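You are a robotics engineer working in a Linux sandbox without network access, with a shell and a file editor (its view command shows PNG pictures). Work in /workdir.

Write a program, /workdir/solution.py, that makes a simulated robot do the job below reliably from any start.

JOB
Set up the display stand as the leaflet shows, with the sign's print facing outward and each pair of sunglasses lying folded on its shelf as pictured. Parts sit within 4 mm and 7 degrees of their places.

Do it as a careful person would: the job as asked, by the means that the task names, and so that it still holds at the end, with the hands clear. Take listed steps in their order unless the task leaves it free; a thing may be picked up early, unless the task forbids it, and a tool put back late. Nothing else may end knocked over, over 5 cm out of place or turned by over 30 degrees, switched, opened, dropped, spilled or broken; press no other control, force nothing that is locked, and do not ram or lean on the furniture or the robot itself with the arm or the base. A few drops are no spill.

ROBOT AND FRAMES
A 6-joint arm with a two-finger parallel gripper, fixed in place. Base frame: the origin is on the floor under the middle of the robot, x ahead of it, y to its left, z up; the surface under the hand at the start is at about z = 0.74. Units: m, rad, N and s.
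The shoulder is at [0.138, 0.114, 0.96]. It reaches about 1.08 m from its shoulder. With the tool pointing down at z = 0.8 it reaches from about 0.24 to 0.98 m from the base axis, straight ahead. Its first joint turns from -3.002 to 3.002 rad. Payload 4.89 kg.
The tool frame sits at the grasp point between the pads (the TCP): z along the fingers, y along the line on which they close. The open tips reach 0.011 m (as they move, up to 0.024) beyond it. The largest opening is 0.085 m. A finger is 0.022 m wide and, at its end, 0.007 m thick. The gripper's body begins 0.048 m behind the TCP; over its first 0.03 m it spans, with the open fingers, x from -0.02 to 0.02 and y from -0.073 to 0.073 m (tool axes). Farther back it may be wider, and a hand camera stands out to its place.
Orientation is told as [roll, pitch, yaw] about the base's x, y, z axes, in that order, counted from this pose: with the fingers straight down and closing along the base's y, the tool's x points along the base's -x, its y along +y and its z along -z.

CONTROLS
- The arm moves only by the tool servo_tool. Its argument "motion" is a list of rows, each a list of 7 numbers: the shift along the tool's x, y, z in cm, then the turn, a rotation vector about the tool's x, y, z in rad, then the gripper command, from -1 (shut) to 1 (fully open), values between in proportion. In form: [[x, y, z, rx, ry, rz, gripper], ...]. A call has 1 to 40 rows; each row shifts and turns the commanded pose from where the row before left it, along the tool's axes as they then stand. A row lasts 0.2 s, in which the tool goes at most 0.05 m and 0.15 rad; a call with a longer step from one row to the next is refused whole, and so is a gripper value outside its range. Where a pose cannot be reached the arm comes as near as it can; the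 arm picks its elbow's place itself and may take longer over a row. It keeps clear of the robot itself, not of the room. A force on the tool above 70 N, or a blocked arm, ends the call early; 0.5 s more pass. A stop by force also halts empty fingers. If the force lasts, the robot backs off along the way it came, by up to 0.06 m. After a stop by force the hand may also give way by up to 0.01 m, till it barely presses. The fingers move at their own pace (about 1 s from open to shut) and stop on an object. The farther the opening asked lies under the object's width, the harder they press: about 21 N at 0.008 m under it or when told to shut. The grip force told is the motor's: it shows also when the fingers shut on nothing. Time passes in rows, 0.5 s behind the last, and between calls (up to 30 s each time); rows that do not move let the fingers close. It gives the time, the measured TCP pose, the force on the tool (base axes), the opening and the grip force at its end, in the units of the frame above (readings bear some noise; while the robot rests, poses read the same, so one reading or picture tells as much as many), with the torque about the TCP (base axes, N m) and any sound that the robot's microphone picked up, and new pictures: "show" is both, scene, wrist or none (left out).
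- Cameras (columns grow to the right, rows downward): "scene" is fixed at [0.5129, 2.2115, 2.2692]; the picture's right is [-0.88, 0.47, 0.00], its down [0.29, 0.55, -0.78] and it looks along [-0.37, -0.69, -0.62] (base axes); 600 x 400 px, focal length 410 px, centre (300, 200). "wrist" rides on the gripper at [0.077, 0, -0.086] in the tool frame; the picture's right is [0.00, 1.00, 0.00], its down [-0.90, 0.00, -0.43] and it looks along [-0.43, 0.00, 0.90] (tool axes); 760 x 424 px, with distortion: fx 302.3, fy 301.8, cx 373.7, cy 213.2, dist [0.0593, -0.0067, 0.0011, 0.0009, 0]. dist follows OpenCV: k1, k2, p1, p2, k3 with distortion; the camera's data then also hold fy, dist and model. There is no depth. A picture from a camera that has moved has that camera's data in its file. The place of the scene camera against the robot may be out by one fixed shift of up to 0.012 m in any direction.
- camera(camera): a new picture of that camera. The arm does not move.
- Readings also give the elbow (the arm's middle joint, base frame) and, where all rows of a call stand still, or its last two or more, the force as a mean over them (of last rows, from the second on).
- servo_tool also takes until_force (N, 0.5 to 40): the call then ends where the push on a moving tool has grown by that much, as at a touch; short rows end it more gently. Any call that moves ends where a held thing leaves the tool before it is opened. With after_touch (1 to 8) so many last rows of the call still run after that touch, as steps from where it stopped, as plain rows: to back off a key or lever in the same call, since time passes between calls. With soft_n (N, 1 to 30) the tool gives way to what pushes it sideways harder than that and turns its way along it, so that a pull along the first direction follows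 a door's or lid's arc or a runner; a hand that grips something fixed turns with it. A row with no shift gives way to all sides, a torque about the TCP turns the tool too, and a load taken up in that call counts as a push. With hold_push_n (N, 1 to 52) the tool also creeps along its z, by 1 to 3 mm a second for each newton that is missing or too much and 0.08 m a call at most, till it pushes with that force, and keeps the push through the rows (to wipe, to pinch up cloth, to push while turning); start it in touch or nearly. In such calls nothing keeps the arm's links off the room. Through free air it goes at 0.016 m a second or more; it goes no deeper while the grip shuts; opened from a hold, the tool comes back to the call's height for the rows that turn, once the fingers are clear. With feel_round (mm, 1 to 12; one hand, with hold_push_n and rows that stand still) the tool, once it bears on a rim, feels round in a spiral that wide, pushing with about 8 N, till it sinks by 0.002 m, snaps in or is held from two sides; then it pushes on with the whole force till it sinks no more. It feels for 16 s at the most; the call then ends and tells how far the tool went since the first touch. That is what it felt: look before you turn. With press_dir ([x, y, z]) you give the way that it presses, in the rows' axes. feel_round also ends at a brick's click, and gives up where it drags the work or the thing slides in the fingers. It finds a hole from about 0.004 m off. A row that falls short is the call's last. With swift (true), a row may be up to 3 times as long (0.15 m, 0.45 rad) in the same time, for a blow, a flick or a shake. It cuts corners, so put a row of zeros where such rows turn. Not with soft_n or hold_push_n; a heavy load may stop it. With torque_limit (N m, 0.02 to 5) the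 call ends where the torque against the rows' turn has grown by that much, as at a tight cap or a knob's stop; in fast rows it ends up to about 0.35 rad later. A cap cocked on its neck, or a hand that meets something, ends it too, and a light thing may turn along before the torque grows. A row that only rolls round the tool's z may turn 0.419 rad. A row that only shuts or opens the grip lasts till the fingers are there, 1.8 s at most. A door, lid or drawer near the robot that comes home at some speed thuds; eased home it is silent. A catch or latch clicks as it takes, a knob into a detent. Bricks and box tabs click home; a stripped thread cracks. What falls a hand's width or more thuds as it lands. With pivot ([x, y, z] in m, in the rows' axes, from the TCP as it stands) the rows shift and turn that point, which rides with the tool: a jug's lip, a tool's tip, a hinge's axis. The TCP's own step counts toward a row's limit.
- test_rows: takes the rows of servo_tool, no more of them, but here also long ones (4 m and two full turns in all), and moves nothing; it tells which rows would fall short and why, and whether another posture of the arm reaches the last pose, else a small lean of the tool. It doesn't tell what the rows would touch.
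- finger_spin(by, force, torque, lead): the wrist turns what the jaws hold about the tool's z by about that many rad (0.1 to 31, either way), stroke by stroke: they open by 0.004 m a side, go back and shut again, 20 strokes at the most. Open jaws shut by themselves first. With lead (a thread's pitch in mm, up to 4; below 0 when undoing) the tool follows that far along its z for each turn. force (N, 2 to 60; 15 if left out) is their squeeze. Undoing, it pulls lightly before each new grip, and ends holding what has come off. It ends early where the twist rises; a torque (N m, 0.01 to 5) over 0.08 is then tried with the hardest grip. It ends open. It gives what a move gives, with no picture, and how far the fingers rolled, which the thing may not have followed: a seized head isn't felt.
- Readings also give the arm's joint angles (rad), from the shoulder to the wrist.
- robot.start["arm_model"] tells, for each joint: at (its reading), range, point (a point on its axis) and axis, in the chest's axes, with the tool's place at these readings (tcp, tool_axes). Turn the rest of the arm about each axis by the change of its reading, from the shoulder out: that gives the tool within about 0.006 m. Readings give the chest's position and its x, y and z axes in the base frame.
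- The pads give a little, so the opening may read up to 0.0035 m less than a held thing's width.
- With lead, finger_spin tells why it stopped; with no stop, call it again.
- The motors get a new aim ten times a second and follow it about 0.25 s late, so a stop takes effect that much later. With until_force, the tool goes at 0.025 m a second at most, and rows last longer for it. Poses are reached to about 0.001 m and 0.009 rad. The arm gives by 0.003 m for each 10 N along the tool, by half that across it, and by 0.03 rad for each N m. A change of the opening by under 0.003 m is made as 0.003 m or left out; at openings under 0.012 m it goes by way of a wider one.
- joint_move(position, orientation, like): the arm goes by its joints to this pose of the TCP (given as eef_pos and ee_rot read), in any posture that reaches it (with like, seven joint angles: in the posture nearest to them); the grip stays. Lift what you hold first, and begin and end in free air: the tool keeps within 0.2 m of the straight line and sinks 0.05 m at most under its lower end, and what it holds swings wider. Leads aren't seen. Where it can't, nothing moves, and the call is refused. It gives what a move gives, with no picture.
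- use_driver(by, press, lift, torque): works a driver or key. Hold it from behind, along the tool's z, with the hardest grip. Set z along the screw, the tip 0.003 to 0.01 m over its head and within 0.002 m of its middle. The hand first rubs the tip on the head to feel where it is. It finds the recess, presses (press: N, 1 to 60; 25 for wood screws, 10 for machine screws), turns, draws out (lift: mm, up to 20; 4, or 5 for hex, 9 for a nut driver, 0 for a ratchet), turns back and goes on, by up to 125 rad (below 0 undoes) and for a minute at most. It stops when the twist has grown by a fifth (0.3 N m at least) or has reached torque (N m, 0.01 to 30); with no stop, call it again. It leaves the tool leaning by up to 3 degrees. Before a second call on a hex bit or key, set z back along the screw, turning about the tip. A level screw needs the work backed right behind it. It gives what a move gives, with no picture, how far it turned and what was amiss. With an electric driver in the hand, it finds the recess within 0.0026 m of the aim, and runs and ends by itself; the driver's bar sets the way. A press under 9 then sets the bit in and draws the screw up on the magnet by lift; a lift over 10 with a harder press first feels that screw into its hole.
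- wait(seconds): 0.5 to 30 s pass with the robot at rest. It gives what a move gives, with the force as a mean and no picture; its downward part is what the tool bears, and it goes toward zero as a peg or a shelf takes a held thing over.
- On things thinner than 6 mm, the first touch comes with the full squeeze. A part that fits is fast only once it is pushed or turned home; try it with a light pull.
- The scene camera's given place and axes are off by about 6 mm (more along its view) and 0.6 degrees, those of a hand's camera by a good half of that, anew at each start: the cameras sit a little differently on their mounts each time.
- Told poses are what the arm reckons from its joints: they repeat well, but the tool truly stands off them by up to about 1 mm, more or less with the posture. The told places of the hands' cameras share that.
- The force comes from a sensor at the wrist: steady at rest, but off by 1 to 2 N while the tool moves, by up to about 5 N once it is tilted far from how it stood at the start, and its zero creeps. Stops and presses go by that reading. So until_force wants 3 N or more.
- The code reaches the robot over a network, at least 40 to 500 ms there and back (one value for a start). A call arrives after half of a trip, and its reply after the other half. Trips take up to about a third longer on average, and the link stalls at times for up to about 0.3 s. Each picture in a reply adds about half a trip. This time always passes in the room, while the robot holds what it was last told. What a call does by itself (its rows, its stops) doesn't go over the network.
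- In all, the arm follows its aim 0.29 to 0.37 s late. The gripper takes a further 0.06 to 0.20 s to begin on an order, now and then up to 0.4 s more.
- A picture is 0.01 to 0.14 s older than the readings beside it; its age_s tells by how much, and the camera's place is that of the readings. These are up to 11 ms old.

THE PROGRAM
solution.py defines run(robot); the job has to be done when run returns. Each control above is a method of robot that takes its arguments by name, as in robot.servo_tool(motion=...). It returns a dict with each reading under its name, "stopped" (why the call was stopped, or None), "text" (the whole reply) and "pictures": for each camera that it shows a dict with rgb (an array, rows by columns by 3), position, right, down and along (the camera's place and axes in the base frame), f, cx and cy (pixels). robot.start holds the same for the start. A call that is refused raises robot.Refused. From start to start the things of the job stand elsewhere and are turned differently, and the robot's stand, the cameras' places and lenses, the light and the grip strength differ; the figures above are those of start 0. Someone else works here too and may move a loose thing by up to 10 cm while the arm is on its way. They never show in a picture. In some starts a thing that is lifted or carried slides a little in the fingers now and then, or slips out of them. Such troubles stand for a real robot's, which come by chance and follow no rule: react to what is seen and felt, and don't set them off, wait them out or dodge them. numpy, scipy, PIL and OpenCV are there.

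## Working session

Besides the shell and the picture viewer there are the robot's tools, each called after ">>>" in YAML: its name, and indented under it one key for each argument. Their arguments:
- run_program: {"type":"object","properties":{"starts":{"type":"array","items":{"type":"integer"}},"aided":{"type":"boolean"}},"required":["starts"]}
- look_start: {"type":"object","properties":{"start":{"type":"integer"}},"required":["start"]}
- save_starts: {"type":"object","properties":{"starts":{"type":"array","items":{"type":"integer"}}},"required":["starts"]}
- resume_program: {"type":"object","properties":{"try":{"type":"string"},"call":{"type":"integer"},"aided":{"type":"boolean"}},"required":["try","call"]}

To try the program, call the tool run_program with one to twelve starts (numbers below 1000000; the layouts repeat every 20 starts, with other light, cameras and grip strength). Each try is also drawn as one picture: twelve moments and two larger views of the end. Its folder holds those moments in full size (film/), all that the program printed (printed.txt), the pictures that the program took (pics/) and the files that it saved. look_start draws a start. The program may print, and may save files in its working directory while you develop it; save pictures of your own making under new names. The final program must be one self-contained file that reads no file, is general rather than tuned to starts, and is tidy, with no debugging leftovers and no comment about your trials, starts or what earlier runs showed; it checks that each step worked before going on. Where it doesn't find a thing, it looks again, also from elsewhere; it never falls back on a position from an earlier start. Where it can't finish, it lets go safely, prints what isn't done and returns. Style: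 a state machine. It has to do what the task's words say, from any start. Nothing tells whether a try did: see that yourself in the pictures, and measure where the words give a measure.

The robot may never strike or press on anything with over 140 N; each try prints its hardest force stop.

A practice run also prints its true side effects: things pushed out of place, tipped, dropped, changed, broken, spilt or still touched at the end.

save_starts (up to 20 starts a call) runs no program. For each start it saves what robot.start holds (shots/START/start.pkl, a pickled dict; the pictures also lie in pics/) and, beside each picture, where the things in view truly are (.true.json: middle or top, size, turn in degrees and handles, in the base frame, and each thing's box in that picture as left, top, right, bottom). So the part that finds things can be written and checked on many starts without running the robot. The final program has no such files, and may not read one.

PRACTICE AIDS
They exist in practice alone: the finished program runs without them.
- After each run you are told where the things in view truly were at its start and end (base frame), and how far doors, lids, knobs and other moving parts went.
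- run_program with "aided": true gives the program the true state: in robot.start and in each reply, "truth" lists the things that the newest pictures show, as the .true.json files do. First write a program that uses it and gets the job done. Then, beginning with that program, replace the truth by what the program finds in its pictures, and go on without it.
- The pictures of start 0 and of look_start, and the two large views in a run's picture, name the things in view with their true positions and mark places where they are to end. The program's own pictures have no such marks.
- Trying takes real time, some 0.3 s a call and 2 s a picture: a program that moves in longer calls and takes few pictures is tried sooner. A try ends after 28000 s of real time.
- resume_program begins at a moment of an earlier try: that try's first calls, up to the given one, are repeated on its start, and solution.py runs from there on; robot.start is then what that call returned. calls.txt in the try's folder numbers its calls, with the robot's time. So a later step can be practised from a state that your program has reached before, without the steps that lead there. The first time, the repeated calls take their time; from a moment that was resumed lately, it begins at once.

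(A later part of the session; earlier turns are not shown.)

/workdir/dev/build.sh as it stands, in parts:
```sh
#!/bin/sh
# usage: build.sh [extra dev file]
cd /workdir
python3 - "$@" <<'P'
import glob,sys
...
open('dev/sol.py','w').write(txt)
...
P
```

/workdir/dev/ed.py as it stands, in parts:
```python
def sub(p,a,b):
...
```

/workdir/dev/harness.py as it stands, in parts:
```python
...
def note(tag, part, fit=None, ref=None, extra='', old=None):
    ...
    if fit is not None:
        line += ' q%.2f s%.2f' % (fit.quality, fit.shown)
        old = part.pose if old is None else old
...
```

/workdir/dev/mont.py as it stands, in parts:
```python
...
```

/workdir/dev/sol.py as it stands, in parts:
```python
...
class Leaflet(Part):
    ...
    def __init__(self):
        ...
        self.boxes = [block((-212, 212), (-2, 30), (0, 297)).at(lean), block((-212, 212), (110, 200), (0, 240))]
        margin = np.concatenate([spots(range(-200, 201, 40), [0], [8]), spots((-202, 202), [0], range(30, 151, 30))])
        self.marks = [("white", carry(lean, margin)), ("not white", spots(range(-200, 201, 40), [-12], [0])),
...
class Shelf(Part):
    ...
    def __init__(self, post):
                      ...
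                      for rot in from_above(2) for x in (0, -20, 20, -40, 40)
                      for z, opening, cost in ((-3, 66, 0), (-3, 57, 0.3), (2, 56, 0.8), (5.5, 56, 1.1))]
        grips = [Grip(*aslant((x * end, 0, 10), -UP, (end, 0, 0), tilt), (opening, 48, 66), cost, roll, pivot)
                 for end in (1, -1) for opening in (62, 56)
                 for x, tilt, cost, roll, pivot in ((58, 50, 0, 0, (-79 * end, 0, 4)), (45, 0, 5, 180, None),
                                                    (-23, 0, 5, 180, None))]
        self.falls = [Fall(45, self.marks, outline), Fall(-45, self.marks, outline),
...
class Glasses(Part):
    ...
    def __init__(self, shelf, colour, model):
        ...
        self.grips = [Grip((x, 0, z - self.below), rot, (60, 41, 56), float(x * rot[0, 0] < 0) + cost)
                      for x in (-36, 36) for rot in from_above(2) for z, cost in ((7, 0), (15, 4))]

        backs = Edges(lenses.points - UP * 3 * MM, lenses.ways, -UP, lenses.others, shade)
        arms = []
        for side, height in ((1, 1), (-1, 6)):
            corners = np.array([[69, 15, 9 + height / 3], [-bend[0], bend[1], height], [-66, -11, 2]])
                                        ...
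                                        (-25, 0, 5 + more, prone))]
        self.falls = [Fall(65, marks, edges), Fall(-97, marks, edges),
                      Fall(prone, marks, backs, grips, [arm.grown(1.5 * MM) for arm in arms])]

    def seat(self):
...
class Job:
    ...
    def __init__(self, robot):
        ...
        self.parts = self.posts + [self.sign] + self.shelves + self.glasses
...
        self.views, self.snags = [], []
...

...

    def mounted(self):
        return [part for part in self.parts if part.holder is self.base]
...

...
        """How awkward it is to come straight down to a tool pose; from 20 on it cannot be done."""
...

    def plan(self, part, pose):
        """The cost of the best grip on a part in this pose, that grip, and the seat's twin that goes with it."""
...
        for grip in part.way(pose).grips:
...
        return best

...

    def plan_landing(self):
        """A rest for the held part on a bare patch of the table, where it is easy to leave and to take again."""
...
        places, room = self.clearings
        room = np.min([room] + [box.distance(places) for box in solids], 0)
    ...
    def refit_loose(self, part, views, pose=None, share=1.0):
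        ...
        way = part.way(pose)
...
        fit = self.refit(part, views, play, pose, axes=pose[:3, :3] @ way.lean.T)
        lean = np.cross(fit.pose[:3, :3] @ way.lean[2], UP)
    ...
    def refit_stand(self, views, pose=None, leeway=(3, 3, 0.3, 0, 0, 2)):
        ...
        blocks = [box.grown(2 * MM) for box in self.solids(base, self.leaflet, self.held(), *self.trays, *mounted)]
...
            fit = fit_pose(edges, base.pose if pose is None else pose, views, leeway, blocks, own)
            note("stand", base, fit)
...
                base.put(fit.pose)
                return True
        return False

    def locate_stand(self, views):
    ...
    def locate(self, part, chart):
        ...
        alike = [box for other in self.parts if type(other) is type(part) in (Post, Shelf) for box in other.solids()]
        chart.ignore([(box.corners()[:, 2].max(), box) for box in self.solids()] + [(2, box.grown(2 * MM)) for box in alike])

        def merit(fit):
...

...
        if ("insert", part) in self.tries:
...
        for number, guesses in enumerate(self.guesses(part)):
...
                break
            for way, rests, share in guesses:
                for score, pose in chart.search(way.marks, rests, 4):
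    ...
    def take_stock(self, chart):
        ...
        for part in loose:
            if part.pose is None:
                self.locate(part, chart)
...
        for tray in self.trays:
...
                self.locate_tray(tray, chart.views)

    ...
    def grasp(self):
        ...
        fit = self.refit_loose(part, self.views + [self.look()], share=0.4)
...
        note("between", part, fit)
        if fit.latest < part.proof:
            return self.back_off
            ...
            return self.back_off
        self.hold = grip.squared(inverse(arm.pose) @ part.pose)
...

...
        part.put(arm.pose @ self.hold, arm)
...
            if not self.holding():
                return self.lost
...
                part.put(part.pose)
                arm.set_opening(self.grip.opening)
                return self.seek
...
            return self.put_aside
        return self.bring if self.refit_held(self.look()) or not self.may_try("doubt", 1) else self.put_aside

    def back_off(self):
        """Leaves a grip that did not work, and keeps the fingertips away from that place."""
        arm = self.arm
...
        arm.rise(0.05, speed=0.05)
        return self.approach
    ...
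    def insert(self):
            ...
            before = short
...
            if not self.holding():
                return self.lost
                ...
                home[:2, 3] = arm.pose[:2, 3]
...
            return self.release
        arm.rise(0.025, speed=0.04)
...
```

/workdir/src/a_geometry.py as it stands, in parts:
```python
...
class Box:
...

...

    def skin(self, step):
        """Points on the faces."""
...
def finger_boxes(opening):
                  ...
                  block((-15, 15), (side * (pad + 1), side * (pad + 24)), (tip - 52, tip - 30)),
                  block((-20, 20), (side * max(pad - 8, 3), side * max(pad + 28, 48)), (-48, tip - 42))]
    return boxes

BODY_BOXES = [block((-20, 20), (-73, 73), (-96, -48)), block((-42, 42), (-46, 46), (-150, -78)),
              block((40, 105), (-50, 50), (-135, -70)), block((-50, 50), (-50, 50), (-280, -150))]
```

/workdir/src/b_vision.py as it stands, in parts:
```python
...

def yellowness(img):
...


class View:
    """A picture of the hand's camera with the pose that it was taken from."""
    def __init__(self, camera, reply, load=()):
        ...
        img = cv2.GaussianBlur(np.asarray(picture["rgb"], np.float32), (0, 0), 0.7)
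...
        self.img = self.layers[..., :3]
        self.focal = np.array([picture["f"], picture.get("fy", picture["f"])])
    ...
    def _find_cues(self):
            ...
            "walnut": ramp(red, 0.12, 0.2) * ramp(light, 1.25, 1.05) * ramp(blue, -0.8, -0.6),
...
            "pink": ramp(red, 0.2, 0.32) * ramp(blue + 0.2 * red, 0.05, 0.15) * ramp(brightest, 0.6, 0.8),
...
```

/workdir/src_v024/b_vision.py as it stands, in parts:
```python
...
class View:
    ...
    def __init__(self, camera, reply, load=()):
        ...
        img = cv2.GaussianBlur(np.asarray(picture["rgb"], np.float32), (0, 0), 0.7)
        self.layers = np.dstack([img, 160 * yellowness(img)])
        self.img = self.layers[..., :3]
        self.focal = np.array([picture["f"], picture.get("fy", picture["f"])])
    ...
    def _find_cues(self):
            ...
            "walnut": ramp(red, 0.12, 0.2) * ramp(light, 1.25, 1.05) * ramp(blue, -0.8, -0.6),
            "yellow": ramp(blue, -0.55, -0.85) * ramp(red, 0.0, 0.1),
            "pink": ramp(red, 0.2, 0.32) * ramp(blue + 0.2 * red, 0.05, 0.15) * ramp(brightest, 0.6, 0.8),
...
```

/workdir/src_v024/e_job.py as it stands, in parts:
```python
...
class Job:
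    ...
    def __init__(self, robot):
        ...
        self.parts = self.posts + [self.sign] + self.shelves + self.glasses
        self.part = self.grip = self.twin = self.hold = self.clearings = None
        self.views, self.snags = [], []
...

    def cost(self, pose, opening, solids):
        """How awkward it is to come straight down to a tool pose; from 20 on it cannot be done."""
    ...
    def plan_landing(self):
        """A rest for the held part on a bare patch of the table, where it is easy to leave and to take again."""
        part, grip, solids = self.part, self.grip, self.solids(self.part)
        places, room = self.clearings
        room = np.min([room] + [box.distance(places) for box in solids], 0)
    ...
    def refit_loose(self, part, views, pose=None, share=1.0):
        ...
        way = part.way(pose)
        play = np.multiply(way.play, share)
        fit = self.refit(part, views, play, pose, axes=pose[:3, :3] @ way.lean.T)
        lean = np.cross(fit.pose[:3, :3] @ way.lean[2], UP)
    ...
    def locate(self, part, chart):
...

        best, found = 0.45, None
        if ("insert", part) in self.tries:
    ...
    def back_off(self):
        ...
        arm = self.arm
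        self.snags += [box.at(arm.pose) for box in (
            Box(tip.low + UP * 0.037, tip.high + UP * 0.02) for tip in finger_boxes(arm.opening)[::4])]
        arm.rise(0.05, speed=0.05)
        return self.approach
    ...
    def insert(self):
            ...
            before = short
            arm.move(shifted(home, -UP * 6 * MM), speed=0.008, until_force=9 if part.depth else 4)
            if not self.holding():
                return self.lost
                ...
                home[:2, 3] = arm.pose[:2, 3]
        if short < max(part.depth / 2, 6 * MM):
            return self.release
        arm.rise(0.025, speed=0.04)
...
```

```bash
cd /workdir && python3 - <<'EOF'
import sys;sys.path.insert(0,'dev')
from ed import *
# ---- glints
cut(V,'def yellowness(img):','class View:','''def yellowness(img):
    """Near 0.8 on brass in any light, and the glints: small white or pale yellow patches next to brass."""
    red, green, blue = np.moveaxis(img, 2, 0)
    warm = 0.7 * red + 0.3 * green
    share = (warm - blue) / (warm + 12)
    beside, glints = cv2.dilate(share, np.ones((5, 5))) > 0.62, np.zeros_like(share)
    for glare in (green > 215, (green > 140) & (green > 0.91 * red) & (blue < 0.75 * green)):
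        _, labels, stats, _ = cv2.connectedComponentsWithStats(glare.astype(np.uint8))
        on_brass = np.bincount(labels[beside], minlength=len(stats)) > 2
        glints[(on_brass & (stats[:, cv2.CC_STAT_AREA] < 1500))[labels]] = 1
    glints = np.minimum(1.6 * cv2.GaussianBlur(glints, (0, 0), 0.8), 1)
    return share + np.maximum(0.75 - share, 0) * glints, glints


''')
sub(V,'''        self.layers = np.dstack([img, 160 * yellowness(img)])
''','''        yellow, self.glints = yellowness(img)
        self.layers = np.dstack([img, 160 * yellow])
''')
sub(V,'''"yellow": ramp(blue, -0.55, -0.85) * ramp(red, 0.0, 0.1),''','''"yellow": np.maximum(ramp(blue, -0.55, -0.85) * ramp(red, 0.0, 0.1), self.glints),''')
# ---- columns
sub(G,'''    def skin(self, step):''','''    def column(self):
        """The upright block that holds this one and all that lies under it."""
        longest = np.argmax((self.high - self.low) * np.linalg.norm(self.pose[:2, :3], axis=0))
        level = frame(rot=turn(z=heading(self.pose[:, longest])))
        corners = carry(inverse(level), self.corners())
        return Box(corners.min(0) * [1, 1, 0], corners.max(0), level)

    def skin(self, step):''')
sub(J,'''    def mounted(self):''','''    def columns(self, *but):
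        """What is in the way of something that comes down from above."""
        return [box.column() for box in self.solids(self.leaflet, *but)] + self.leaflet.solids()

    def mounted(self):''')
cut(J,'    def cost(self, pose, opening, solids):','    def plan_landing','''    def cost(self, pose, opening, columns):
        """How awkward it is to come straight down to a tool pose; from 20 on it cannot be done."""
        hand, twist, lean = self.hand(opening), posture(pose)[1], np.pi - slant(pose)
        if (abs(twist) > WRIST_RANGE - 0.5 * lean or lean > 68 * DEG or self.arm.confined(pose) is not pose
                or clearance(wrist(pose)[1], columns) < 0.06):
            return 100.0
        room = min(clearance(carry(pose, hand.fingers), columns), clearance(carry(pose, hand.body), columns) - 4 * MM)
        return np.interp(room / MM, (-20, -2.5, 0, 5), (60, 20, 3, 0)) + 0.2 * abs(twist)

    def plan(self, part, pose):
        """The cost of the best grip on a part in this pose, that grip, and the seat's twin that goes with it."""
        around, beside = self.columns(part) + self.snags, self.columns(part, part.support)
        best = np.inf, None, 0
        for grip in part.way(pose).grips:
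            pick = grip.cost + (self.cost(pose @ grip.pose, grip.opening, around) if grip.cost < best[0] else np.inf)
            for twin, seat in enumerate(part.alike(part.seat())):
                if pick < best[0]:
                    place = self.cost(seat @ grip.pose, grip.release, beside) if grip.lands is None else 0
                    best = (pick + place, grip, twin) if pick + place < best[0] else best
        return best

    def way_out(self):
        """The shortest level shift that brings the held part out from under whatever hangs over it."""
        load = np.concatenate([box.grown(-MM).skin(6 * MM) for box in self.part.solids()])
        fingers = carry(self.arm.pose, self.hand(self.arm.opening).fingers)
        solids = self.solids(self.part, self.leaflet)
        over = [box.column() for box in solids if box.corners()[:, 2].min() > load[:, 2].mean()]
        ways = [turn(z=angle * DEG)[:, 0] for angle in range(0, 360, 15)]
        for distance in np.arange(0, 0.15, 0.008):
            ways = [way for way in ways if not distance or clearance(fingers + way * distance, solids) > 0
                    and clearance(load + way * distance, solids) > min(0.0, clearance(load, solids)) - MM]
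            for way in ways:
                if clearance(load + way * distance, over) > (3 * MM if distance else 0):
                    return way * distance
        return np.zeros(3)

''')
sub(J,'''        part, grip, solids = self.part, self.grip, self.solids(self.part)
        places, room = self.clearings''','''        part, grip, solids = self.part, self.grip, self.columns(self.part)
        places, room = self.clearings''')
# ---- stand fit
sub(J,'''        fit = fit_pose(edges, base.pose if pose is None else pose, views, leeway, blocks, own)
        note("stand", base, fit)
        if fit.quality > 0.65:
            base.put(fit.pose)
        return fit.quality > 0.65
''','''        for edges in (edges, base.edges):
            fit = fit_pose(edges, base.pose if pose is None else pose, views, leeway, blocks, own)
            note("stand", base, fit)
            if fit.quality > (0.5 if gap(fit.pose, base.pose)[0] < 2 * MM else 0.65):
                base.put(fit.pose)
                return True
        return False
''')
# ---- leaning parts may lean more or less
sub(J,'''        play = np.multiply(way.play, share)
''','''        leans = pose[2, :3] @ way.lean[2] < np.cos(3 * DEG)
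        play = np.maximum(way.play, leans * np.array([0, 0, 3, 5, 5, 0])) * share
''')
# ---- holder first
cut(J,'''        best, found = 0.45, None''','''            for way, rests, share in guesses:''','''        best, found, expected = 0.45, None, None
        if ("insert", part) in self.tries:
            expected = part.seat()
        elif ("bring", part) not in self.tries and part.tray and part.tray.pose is not None:
            expected = part.tray.pose @ part.home
        if expected is not None:
            fit = self.refit_loose(part, chart.views, expected, 0.6)
            best, found = (fit.quality, fit) if fit.quality > 0.62 else (best, None)
        for number, guesses in enumerate(self.guesses(part)):
            if found and number and ("approach", part) not in self.tries or best > 0.68 and number > 1:
                break
''')
sub(J,'''            if part.pose is None:
                self.locate(part, chart)
        for tray in self.trays:
            if tray.pose is None or chart.covers(tray.pose, 0.1):
''','''            if part.pose is None:
                self.locate(part, chart)
            if part.tray and part.tray.pose is None:
                self.locate_tray(part.tray, chart.views)
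        for tray in self.trays:
            if tray.pose is not None and chart.covers(tray.pose, 0.1):
''')
# ---- grasp
cut(J,'''        self.hold = grip.squared(inverse(arm.pose) @ part.pose)''','''    def back_off''','''        self.hold = grip.squared(inverse(arm.pose) @ part.pose)
        return self.lift

    def lift(self):
        """Lifts the part out, unless it pulls on something."""
        arm, part, start = self.arm, self.part, self.arm.aim
        part.put(arm.pose @ self.hold, arm)
        for height, speed in ((6 * MM, 0.02), (0.028, 0.04)):
            arm.rise(height, speed=speed)
            if not self.holding():
                return self.lost
            if arm.weight - self.unladen > 3.2:
                note("STUCK", part, extra=arm.weight - self.unladen)
                arm.move(shifted(arm.aim, UP * (start[2, 3] - arm.aim[2, 3])), speed=0.02, until_force=12)
                part.put(part.pose)
                arm.set_opening(self.grip.opening)
                return self.seek
            aside = self.way_out()
            if aside.any():
                note("way out", part, extra=aside)
                arm.move(shifted(arm.aim, aside), speed=0.02, until_force=6)
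        if self.grip.lands is not None:
            return self.put_aside
        return self.bring if self.refit_held(self.look()) or not self.may_try("doubt", 1) else self.put_aside

''')
sub(J,'''        note("between", part, fit)
''','''        self.unladen = max(unladen, arm.weight)
        note("between", part, fit)
''')
sub(J,'self.part = self.grip = self.twin = self.hold = self.clearings = None','self.part = self.grip = self.twin = self.hold = self.unladen = self.clearings = None')
sub(J,'''        self.snags += [box.at(arm.pose) for box in (
            Box(tip.low + UP * 0.037, tip.high + UP * 0.02) for tip in finger_boxes(arm.opening)[::4])]
''','''        self.snags += [Box(tip.low + UP * 0.035, tip.high, arm.pose).column()
                       for tip in finger_boxes(arm.opening)[::4]]
''')
# ---- glasses are laid down without a press
sub(J,'''            arm.move(shifted(home, -UP * 6 * MM), speed=0.008, until_force=9 if part.depth else 4)
''','''            beyond, force = (6 * MM, 9) if part.depth else (0.5 * MM, 4)
            arm.move(shifted(home, -UP * beyond), speed=0.008, until_force=force)
''')
sub(J,'''        if short < max(part.depth / 2, 6 * MM):
''','''        missed = short < -4.5 * MM and not arm.reading["stopped"]
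        if short < max(part.depth / 2, 6 * MM) and not missed:
''')
EOF
grep -n "class Grip" -A12 src/c_models.py | head -5; dev/build.sh dev/harness.py; timeout 300 python3 dev/t_loc1.py 024_start23 "short post" 2>&1 | cut -c1-200 | tail
```

```text
62:class Grip:
63-    """A way to take a part: the tool's pose in the part's frame, and the openings before, on and after it.
64-
65-    A grip on a fallen part does not lead to the seat: the part is set down on the table, at the roll with which it
66-    lands. With a pivot it lands on that far edge first, and is then laid over it like a page.
   fit from [ 0.539 -0.152  0.77 ] -> [ 0.543 -0.152  0.77 ] slant 0 yaw 7 q0.19 s0.48 rate 0.47
   fit from [ 0.539 -0.152  0.77 ] -> [ 0.543 -0.153  0.77 ] slant 0 yaw 75 q0.24 s0.50 rate 0.51
   fit from [ 0.539 -0.152  0.77 ] -> [ 0.536 -0.152  0.77 ] slant 0 yaw 96 q0.31 s0.50 rate 0.65
   fit from [ 0.543 -0.176  0.77 ] -> [ 0.537 -0.174  0.77 ] slant 0 yaw 0 q0.31 s0.50 rate 0.19
   fit from [ 0.543 -0.176  0.77 ] -> [ 0.539 -0.178  0.77 ] slant 0 yaw 33 q0.24 s0.50 rate 0.37
   fit from [ 0.543 -0.176  0.77 ] -> [ 0.536 -0.175  0.77 ] slant 0 yaw 71 q0.23 s0.50 rate 0.17
   fit from [ 0.543 -0.2    0.77 ] -> [ 0.538 -0.205  0.77 ] slant 0 yaw -10 q0.33 s0.50 rate 0.54
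   fit from [ 0.543 -0.2    0.77 ] -> [ 0.538 -0.204  0.77 ] slant 0 yaw 43 q0.24 s0.75 rate 0.52
   fit from [ 0.543 -0.2    0.77 ] -> [ 0.539 -0.204  0.77 ] slant 0 yaw 60 q0.34 s0.50 rate 0.53
 27 found      short pos q0.72 s0.50 at [0.39  0.533 0.769] yaw -93.9 merit 0.72 slant 0
```

```bash
cd /workdir && python3 - <<'EOF'
import sys;sys.path.insert(0,'dev')
from ed import *
sub(M,'''                      for z, opening, cost in ((-3, 66, 0), (-3, 57, 0.3), (2, 56, 0.8), (5.5, 56, 1.1))]
''','''                      for z, opening, cost in ((-3, 66, 0), (-3, 57, 0.3), (2, 56, 0.8), (5.5, 56, 1.1))]
        self.grips += [Grip(*aslant((x * end, 0, z), UP, (end, 0, 0), tilt), (opening, 48, 62), 4 + tilt / 50, 0)
                       for end in (1, -1) for z, opening in ((0, 62), (3, 55))
                       for x, tilt in ((74, 0), (-52, 0), (66, 25), (30, 25), (-30, 25), (66, 50), (30, 50), (-30, 50))]
''')
sub(M,'''                      for x in (-36, 36) for rot in from_above(2) for z, cost in ((7, 0), (15, 4))]
''','''                      for x in (-36, 36) for rot in from_above(2) for z, cost in ((7, 0), (15, 4))]
        self.grips += [Grip(*aslant((x * end, 0, 7 - self.below), UP, (end, 0, 0), tilt), (opening, 41, 56), 5, 0)
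                       for end in (1, -1) for opening in (56, 49)
                       for x, tilt in ((47, 0), (-25, 0), (40, 25), (-32, 25), (34, 50))]
''')
sub(M,'''        self.falls = [Fall(65, marks, edges), Fall(-97, marks, edges),
                      Fall(prone, marks, backs, grips, [arm.grown(1.5 * MM) for arm in arms])]
''','''        self.falls = [Fall(prone, marks, backs, grips, [arm.grown(1.5 * MM) for arm in arms])]
        for roll, side in ((65, 1), (-97, -1)):
            up = side * turn(x=self.RAKE * DEG)[:, 1]
            tips = (np.array([x, 0, front - 3]) + 10 * up for x in (47, -25))
            grips = [Grip(*aslant(tip * [end, 1, 1], up, (end, 0, 0), 0), (20, 4, 24), 5, roll)
                     for tip in tips for end in (1, -1)]
            self.falls.append(Fall(roll, marks, edges, grips))
''')
EOF
dev/build.sh dev/harness.py; timeout 550 python3 dev/loc.py 024_start22_160 023_start12_348 023_start15_180 023_start12_310 023_start4_293 017_start1_373 2>&1 | cut -c1-220
```

```text
024_start22_160 shelf for the tall post 2s  sh-tall p q0.93 s1.00 at [ 0.583 -0.117  0.779] yaw -157.4 E[-0.5  0.1  0.1] -0 t0 merit 0.77 slant 0
    plan 4.3 (0, np.float64(0.062), 'tilt 0') 0.3s
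023_start12_348 teal sunglasses 4s NOT FOUND
023_start15_180 yellow sunglasses 3s  yellow su q0.62 s1.00 at [ 0.292 -0.439  0.759] yaw -45.4 E[ 0.1  0.6 -0.7] 1 t83 merit 0.48 slant 85
    plan 5.1 (-97, np.float64(0.02), 'tilt 24') 0.0s
023_start12_310 yellow sunglasses 4s NOT FOUND
023_start4_293 yellow sunglasses 3s  yellow su q0.92 s0.70 at [ 0.558 -0.42   0.744] yaw 50.2 E[0.1 1.2 0.2] 0 t161 merit 0.67 slant 161
    plan 44.3 (161, np.float64(0.058), 'tilt 0') 0.1s
017_start1_373 yellow sunglasses 1s  yellow su q0.99 s0.70 at [ 0.588 -0.413  0.744] yaw -113.1 E[-0.8  1.1  0.3] -0 t161 merit 0.72 slant 155
    plan 54.2 (161, np.float64(0.058), 'tilt 6') 0.0s
```

```bash
cd /workdir && cat > dev/st_pics.py <<'EOF'
"""st_pics.py KEY STATE.. - the four seek views round the true place of a thing"""
import sys;from loc import *
ims=[]
for name in sys.argv[1:]:
    job,views,st=load(name);key=job.part.name
    T=[t for t in S.REC[0][2]['truth'] if key in t['name']]
    print(name,[(t['name'][-9:],t['centre'],t.get('yaw'),t.get('tilt')) for t in T])
    c=np.array([t for t in T if t['name']==key][0]['centre']) if T else job.part.pose[:3,3]
    for v in views:
        u=v.project(c);sc=2
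        im=cv2.resize(v.img,None,fx=sc,fy=sc,interpolation=cv2.INTER_CUBIC).clip(0,255).astype(np.uint8);im=cv2.copyMakeBorder(im,200,200,200,200,0);x,y=np.clip((u*sc).astype(int),0,[int(760*sc),int(424*sc)])
        ims.append(im[y+20:y+380,x+20:x+380].copy())
mont(ims,4,'/workdir/dev/b.png')
EOF
python3 dev/st_pics.py 023_start12_348 023_start15_180 023_start12_310
```

```text
023_start12_348 [('unglasses', [0.559, -0.403, 0.762], -146.0, 92), ('outer arm', [0.543, -0.393, 0.753], None, None), ('inner arm', [0.558, -0.388, 0.752], None, None)]
023_start15_180 [('unglasses', [0.292, -0.438, 0.76], -46.0, 83), ('inner arm', [0.283, -0.442, 0.749], None, None), ('outer arm', [0.284, -0.45, 0.749], None, None)]
023_start12_310 [('unglasses', [0.467, -0.279, 0.817], -27.0, 48), ('inner arm', [0.471, -0.265, 0.818], None, None), ('outer arm', [0.477, -0.264, 0.812], None, None)]
```

View /workdir/dev/b.png

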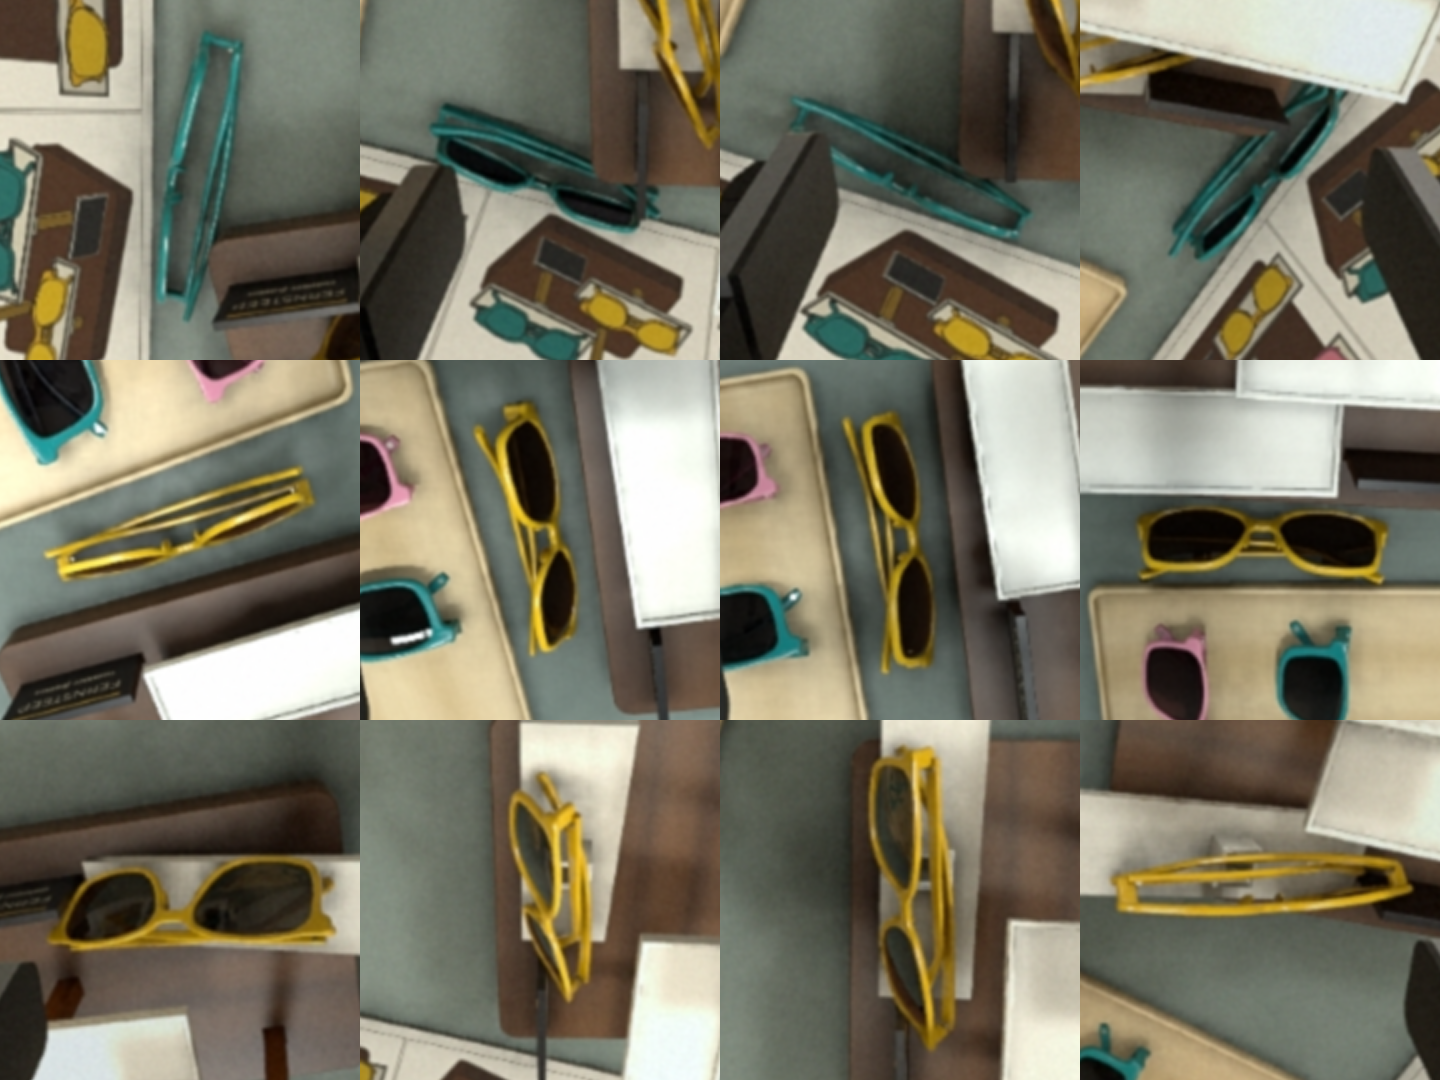

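```bash
cd /workdir && python3 - <<'EOF'
import sys;sys.path.insert(0,'dev')
from ed import *
sub(G,'''                  block((-20, 20), (side * max(pad - 8, 3), side * max(pad + 28, 48)), (-48, tip - 42))]''',
'''                  block((-20, 20), (side * max(pad - 8, 3), side * max(pad + 28, 48)), (-48, tip - 42)),
                  block((-20, 20), (0, side * (56 + 0.4 * pad)), (-70, -48))]''')
sub(G,"block((-20, 20), (-73, 73), (-96, -48))","block((-20, 20), (-73, 73), (-100, -70))")
sub(J,"finger_boxes(arm.opening)[::4]","finger_boxes(arm.opening)[::5]")
sub(M,'''        margin = np.concatenate([spots(range(-200, 201, 40), [0], [8])''','''        rows = [*range(0, 100, 9), 297]
        self.strips = [block((-212, 212), (0, 2), span).at(lean) for span in zip(rows, rows[1:])]
        self.edges = loop_edges(oblong(0, 148.5, 0, 420, 297), 12 * MM, shade=BRIGHTER).at(lean @ frame(rot=turn(x=np.pi / 2)))
        margin = np.concatenate([spots(range(-200, 201, 40), [0], [8])''')
sub(J,'''        chart.ignore([(box.corners()[:, 2].max(), box) for box in self.solids()] + [(2, box.grown(2 * MM)) for box in alike])
''','''        known = self.solids(self.leaflet) + [box.at(self.leaflet.pose) for box in self.leaflet.strips]
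        chart.ignore([(box.corners()[:, 2].max(), box) for box in known] + [(2, box.grown(2 * MM)) for box in alike])
''')
sub(J,'''        base.put(fit.pose)
        chart = Chart(views, base.pose[:3, 3], 0.55, 4 * MM)
''','''        base.put(fit.pose)
        fit = self.refit(self.leaflet, views, (8, 8, 0.5, 0, 0, 2))
        note("leaflet", self.leaflet, fit)
        self.leaflet.put(fit.pose if fit.quality > 0.5 else self.leaflet.pose)
        chart = Chart(views, base.pose[:3, 3], 0.55, 4 * MM)
''')
EOF
dev/build.sh dev/harness.py; cat > dev/t_leaf.py <<'EOF'
import sys
from replay import *
for run in sys.argv[1:]:
    S,job,cap=replay(run,True,28)
    c=[c for c in cap if c[1]=='leaflet'][0];f=c[3]
    T=[t for _,_,r in S.REC for t in r.get('truth') or [] if 'leaflet' in t['name']][0]
    g=lambda p:(np.round(S.carry(S.inverse(p),T['centre'])*1000,1),round((S.heading(p[:,0])/S.DEG-T['yaw']+45)%90-45,1))
    print(run,'q%.2f s%.2f'%(f.quality,f.shown),'before',*g(f.args[1]),'after',*g(f.pose),flush=True)
    for l in S.LOG:
        if 'found' in l and ('post' in l or ' po ' in l or 'pos ' in l or 'sign' in l) and 'sh-' not in l: print('   ',l[:125])
EOF
for r in 024_start20 024_start21 024_start23 024_start24; do timeout 140 python3 dev/t_leaf.py $r; done
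```

```text
024_start20 q0.77 s0.40 before [ 10.1  91.2 133. ] 0.0 after [ -2.   92.6 131.3] 0.1
     27 found      sign     q0.98 s0.53 at [ 0.2494 -0.6165  0.7751] yaw 139.9 E[ 1.   2.8 -0.9] 1 t0 merit 0.77 slant 0
     27 found      tall post q1.00 s0.65 at [ 0.8496 -0.1268  0.8049] yaw 31.2 E[-1.8 -2.1 -0.1] -13 t0 merit 0.81 slant 0
     27 found      post tray q0.82 s0.90 at [ 0.7236 -0.131   0.7406] yaw -136.6 E[  1.    0.5 -10.4] -1 t0 
     27 found      medium po q1.00 s0.62 at [ 0.792  -0.0665  0.7877] yaw -136.6 E[2.4 1.1 0.7] -1 t0 merit 1.00 slant 0
     27 found      short pos q0.98 s0.50 at [ 0.7358 -0.0054  0.7702] yaw -136.6 merit 0.98 slant 0
024_start21 q0.93 s0.33 before [  3.1  86.5 133. ] -1.0 after [  0.5  94.1 130.6] -0.0
     27 found      sign     q0.89 s0.59 at [ 0.2164 -0.538   0.7757] yaw 124.4 E[-0.2 -0.3 -0.3] -1 t0 merit 0.74 slant 0
     27 found      tall post q0.91 s0.65 at [ 0.8541 -0.0459  0.8048] yaw 54.5 E[ 0.7 -0.9 -0.2] 8 t0 merit 0.73 slant 0
     27 found      post tray q0.76 s0.93 at [ 0.7264 -0.057   0.7402] yaw -134.0 E[  0.4  -0.4 -10.8] -0 t0 
     27 found      medium po q0.98 s0.62 at [0.7939 0.0112 0.7881] yaw -134.0 E[-0.1 -0.3  1.1] -0 t0 merit 0.98 slant 0
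     27 found      short pos q0.78 s0.50 at [0.7339 0.0699 0.7713] yaw -134.0 merit 0.78 slant 0
024_start23 q0.82 s0.52 before [  2.  100.3 133. ] 1.0 after [ -0.   93.4 131.1] -0.0
     27 found      sign     q0.92 s0.57 at [ 0.4352 -0.2641  0.7755] yaw 172.0 E[-0.2  0.1 -0.5] 0 t0 merit 0.75 slant 0
     27 found      medium po q0.86 s0.58 at [0.4729 0.523  0.7873] yaw 80.7 E[ 0.2 -0.8  0.3] -3 t0 merit 0.74 slant 0
     27 found      post tray q0.75 s0.92 at [0.4597 0.4263 0.7394] yaw -96.4 E[  1.8  -1.1 -11.6] -0 t0 
     27 found      short pos q0.72 s0.50 at [0.3899 0.5329 0.7692] yaw -93.9 merit 0.72 slant 0
024_start24 q0.89 s0.54 before [  1.9  82.8 133. ] 1.0 after [  0.3  93.5 131.3] 0.1
     27 found      sign     q0.89 s0.57 at [ 0.1924 -0.4831  0.7756] yaw 125.2 E[-0.3 -0.2 -0.4] -1 t0 merit 0.73 slant 0
     27 found      tall post q0.95 s0.48 at [ 0.8092 -0.0267  0.8052] yaw 9.5 E[-1.9 -0.4  0.2] -35 t0 merit 0.52 slant 0
     27 found      post tray q0.83 s0.87 at [ 0.685  -0.0345  0.7405] yaw -135.0 E[ -0.4  -0.3 -10.5] 0 t0 
     27 found      medium po q1.00 s0.58 at [0.7536 0.0323 0.7872] yaw -135.0 E[-1.4  1.   0.2] 0 t0 merit 1.00 slant 0
     27 found      short pos q0.68 s0.50 at [0.694  0.091  0.7708] yaw -135.0 merit 0.68 slant 0
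```

```bash
cd /workdir; timeout 300 python3 dev/t_loc1.py 024_start23 "tall post" 2>&1 | cut -c1-200 | head -16;  timeout 300 python3 dev/t_loc1.py 024_start24 "tall post" 2>&1 | cut -c1-200 | head -8
```

```text
  search [(0.6, [0.519, -0.152, 0.805]), (0.6, [0.471, 0.488, 0.805]), (0.56, [0.519, -0.136, 0.805]), (0.55, [0.671, -0.124, 0.805])]
   fit from [ 0.519 -0.152  0.805] -> [ 0.526 -0.143  0.805] slant 0 yaw 8 q0.19 s0.65 rate 0.29
   fit from [ 0.519 -0.152  0.805] -> [ 0.535 -0.152  0.805] slant 0 yaw 26 q0.15 s0.65 rate 0.29
   fit from [ 0.519 -0.152  0.805] -> [ 0.526 -0.153  0.805] slant 0 yaw 50 q0.15 s0.77 rate 0.32
   fit from [0.471 0.488 0.805] -> [0.474 0.49  0.805] slant 0 yaw 3 q0.22 s0.77 rate 0.47
   fit from [0.471 0.488 0.805] -> [0.472 0.486 0.805] slant 0 yaw 27 q0.19 s0.65 rate 0.56
   fit from [0.471 0.488 0.805] -> [0.472 0.49  0.805] slant 0 yaw 61 q0.22 s0.65 rate 0.59
   fit from [ 0.519 -0.136  0.805] -> [ 0.525 -0.142  0.805] slant 0 yaw -1 q0.18 s0.65 rate 0.32
   fit from [ 0.519 -0.136  0.805] -> [ 0.528 -0.135  0.805] slant 0 yaw 28 q0.19 s0.65 rate 0.38
   fit from [ 0.519 -0.136  0.805] -> [ 0.526 -0.135  0.805] slant 0 yaw 69 q0.23 s0.65 rate 0.48
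   fit from [ 0.671 -0.124  0.805] -> [ 0.66  -0.117  0.805] slant 0 yaw 7 q0.06 s0.65 rate 0.32
   fit from [ 0.671 -0.124  0.805] -> [ 0.661 -0.115  0.805] slant 0 yaw 25 q0.13 s0.65 rate 0.31
   fit from [ 0.671 -0.124  0.805] -> [ 0.661 -0.114  0.805] slant 0 yaw 58 q0.09 s0.65 rate 0.31
  search [(0.66, [0.519, -0.148, 0.803]), (0.63, [0.471, 0.496, 0.803]), (0.59, [0.639, -0.028, 0.803]), (0.58, [0.667, 0.124, 0.828])]
   fit from [ 0.519 -0.148  0.803] -> [ 0.524 -0.143  0.805] slant 0 yaw 177 q0.18 s0.65 rate 0.41
   fit from [ 0.519 -0.148  0.803] -> [ 0.528 -0.143  0.803] slant 0 yaw -158 q0.20 s0.65 rate 0.31
  search [(0.61, [0.724, 0.01, 0.805]), (0.6, [0.776, -0.026, 0.805]), (0.58, [0.796, -0.03, 0.805]), (0.57, [0.32, -0.466, 0.805])]
   fit from [0.724 0.01  0.805] -> [0.72  0.01  0.805] slant 0 yaw 29 q0.28 s0.65 rate 0.58
   fit from [0.724 0.01  0.805] -> [0.721 0.01  0.805] slant 0 yaw 40 q0.22 s0.65 rate 0.58
   fit from [0.724 0.01  0.805] -> [0.72  0.011 0.805] slant 0 yaw 110 q0.25 s0.65 rate 0.59
   fit from [ 0.776 -0.026  0.805] -> [ 0.784 -0.024  0.805] slant 0 yaw 72 q0.29 s0.65 rate 0.60
   fit from [ 0.776 -0.026  0.805] -> [ 0.784 -0.025  0.805] slant 0 yaw 96 q0.30 s0.65 rate 0.59
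   fit from [ 0.776 -0.026  0.805] -> [ 0.785 -0.025  0.805] slant 0 yaw 101 q0.32 s0.65 rate 0.60
   fit from [ 0.796 -0.03   0.805] -> [ 0.809 -0.027  0.805] slant 0 yaw 10 q0.95 s0.48 rate 0.54
```

View /workdir/dev/a.png

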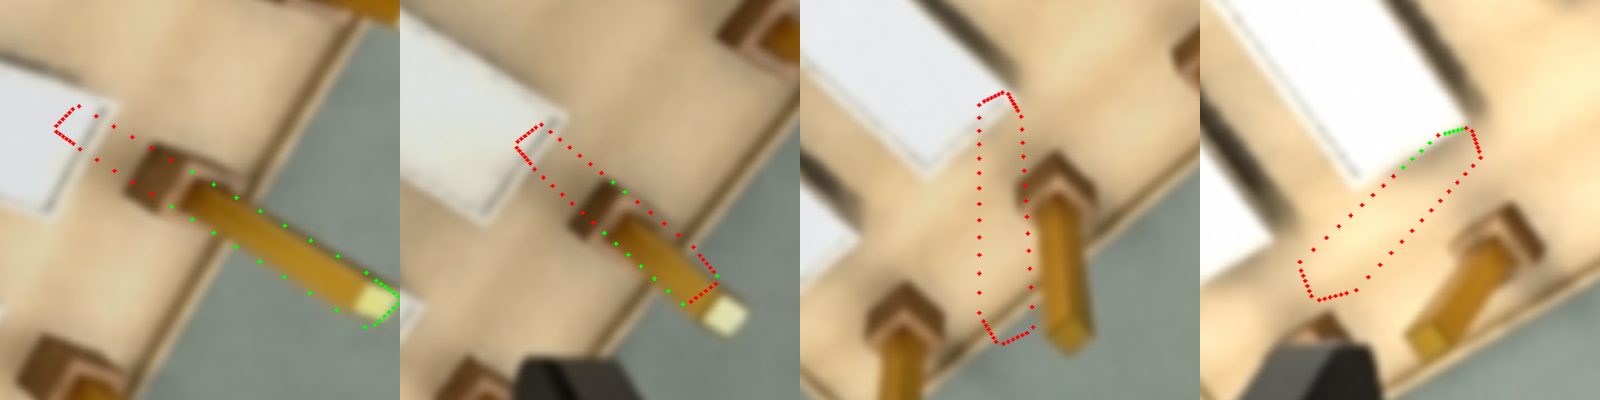

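```bash
cd /workdir && cat > dev/t_x.py <<'EOF'
import sys,os,pickle,numpy as np,cv2,types
from replay import Fake,overlay
from mont import mont
S=types.ModuleType('S');exec(open('/workdir/dev/sol.py').read()+open('/workdir/dev/harness.py').read(),S.__dict__)
np.set_printoptions(suppress=True,precision=2)
start,REC=pickle.load(open(f'/workdir/runs/024_start24/rec.pkl','rb'))[:2];REC=REC[:34]
job=S.Job(S.Tap(Fake(start,REC)));loc=job.locate
def locate(part,chart):
    loc(part,chart)
    if part.name!='tall post': return
    pose=S.frame([.811,-.026,.805]);ims=[]
    for cue,pts in part.marks: print(cue,chart.rate([(cue,pts)],pose))
    for v,h in zip(chart.views,chart.hidden):
        if v.sees(pose[None,:3,3])[0]:
            im=v.img.copy();im[...,2]=np.where(h>0,255,im[...,2]);im[...,0]=np.where(v.glints>.5,255,im[...,0]);im[...,1]*=(v.glints<.5)
            cv2.circle(im,tuple(v.project(pose[:3,3]).astype(int).tolist()),25,(0,255,0),1);ims.append(im.clip(0,255).astype(np.uint8))
    mont(ims[:4],2,'/workdir/dev/a.png');raise StopIteration
job.locate=locate
try: job.run()
except StopIteration: pass
EOF
python3 dev/t_x.py
```

```text
yellow 0.76571435
yellow 0.4
not yellow 0.4
not yellow 0.61532694
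```

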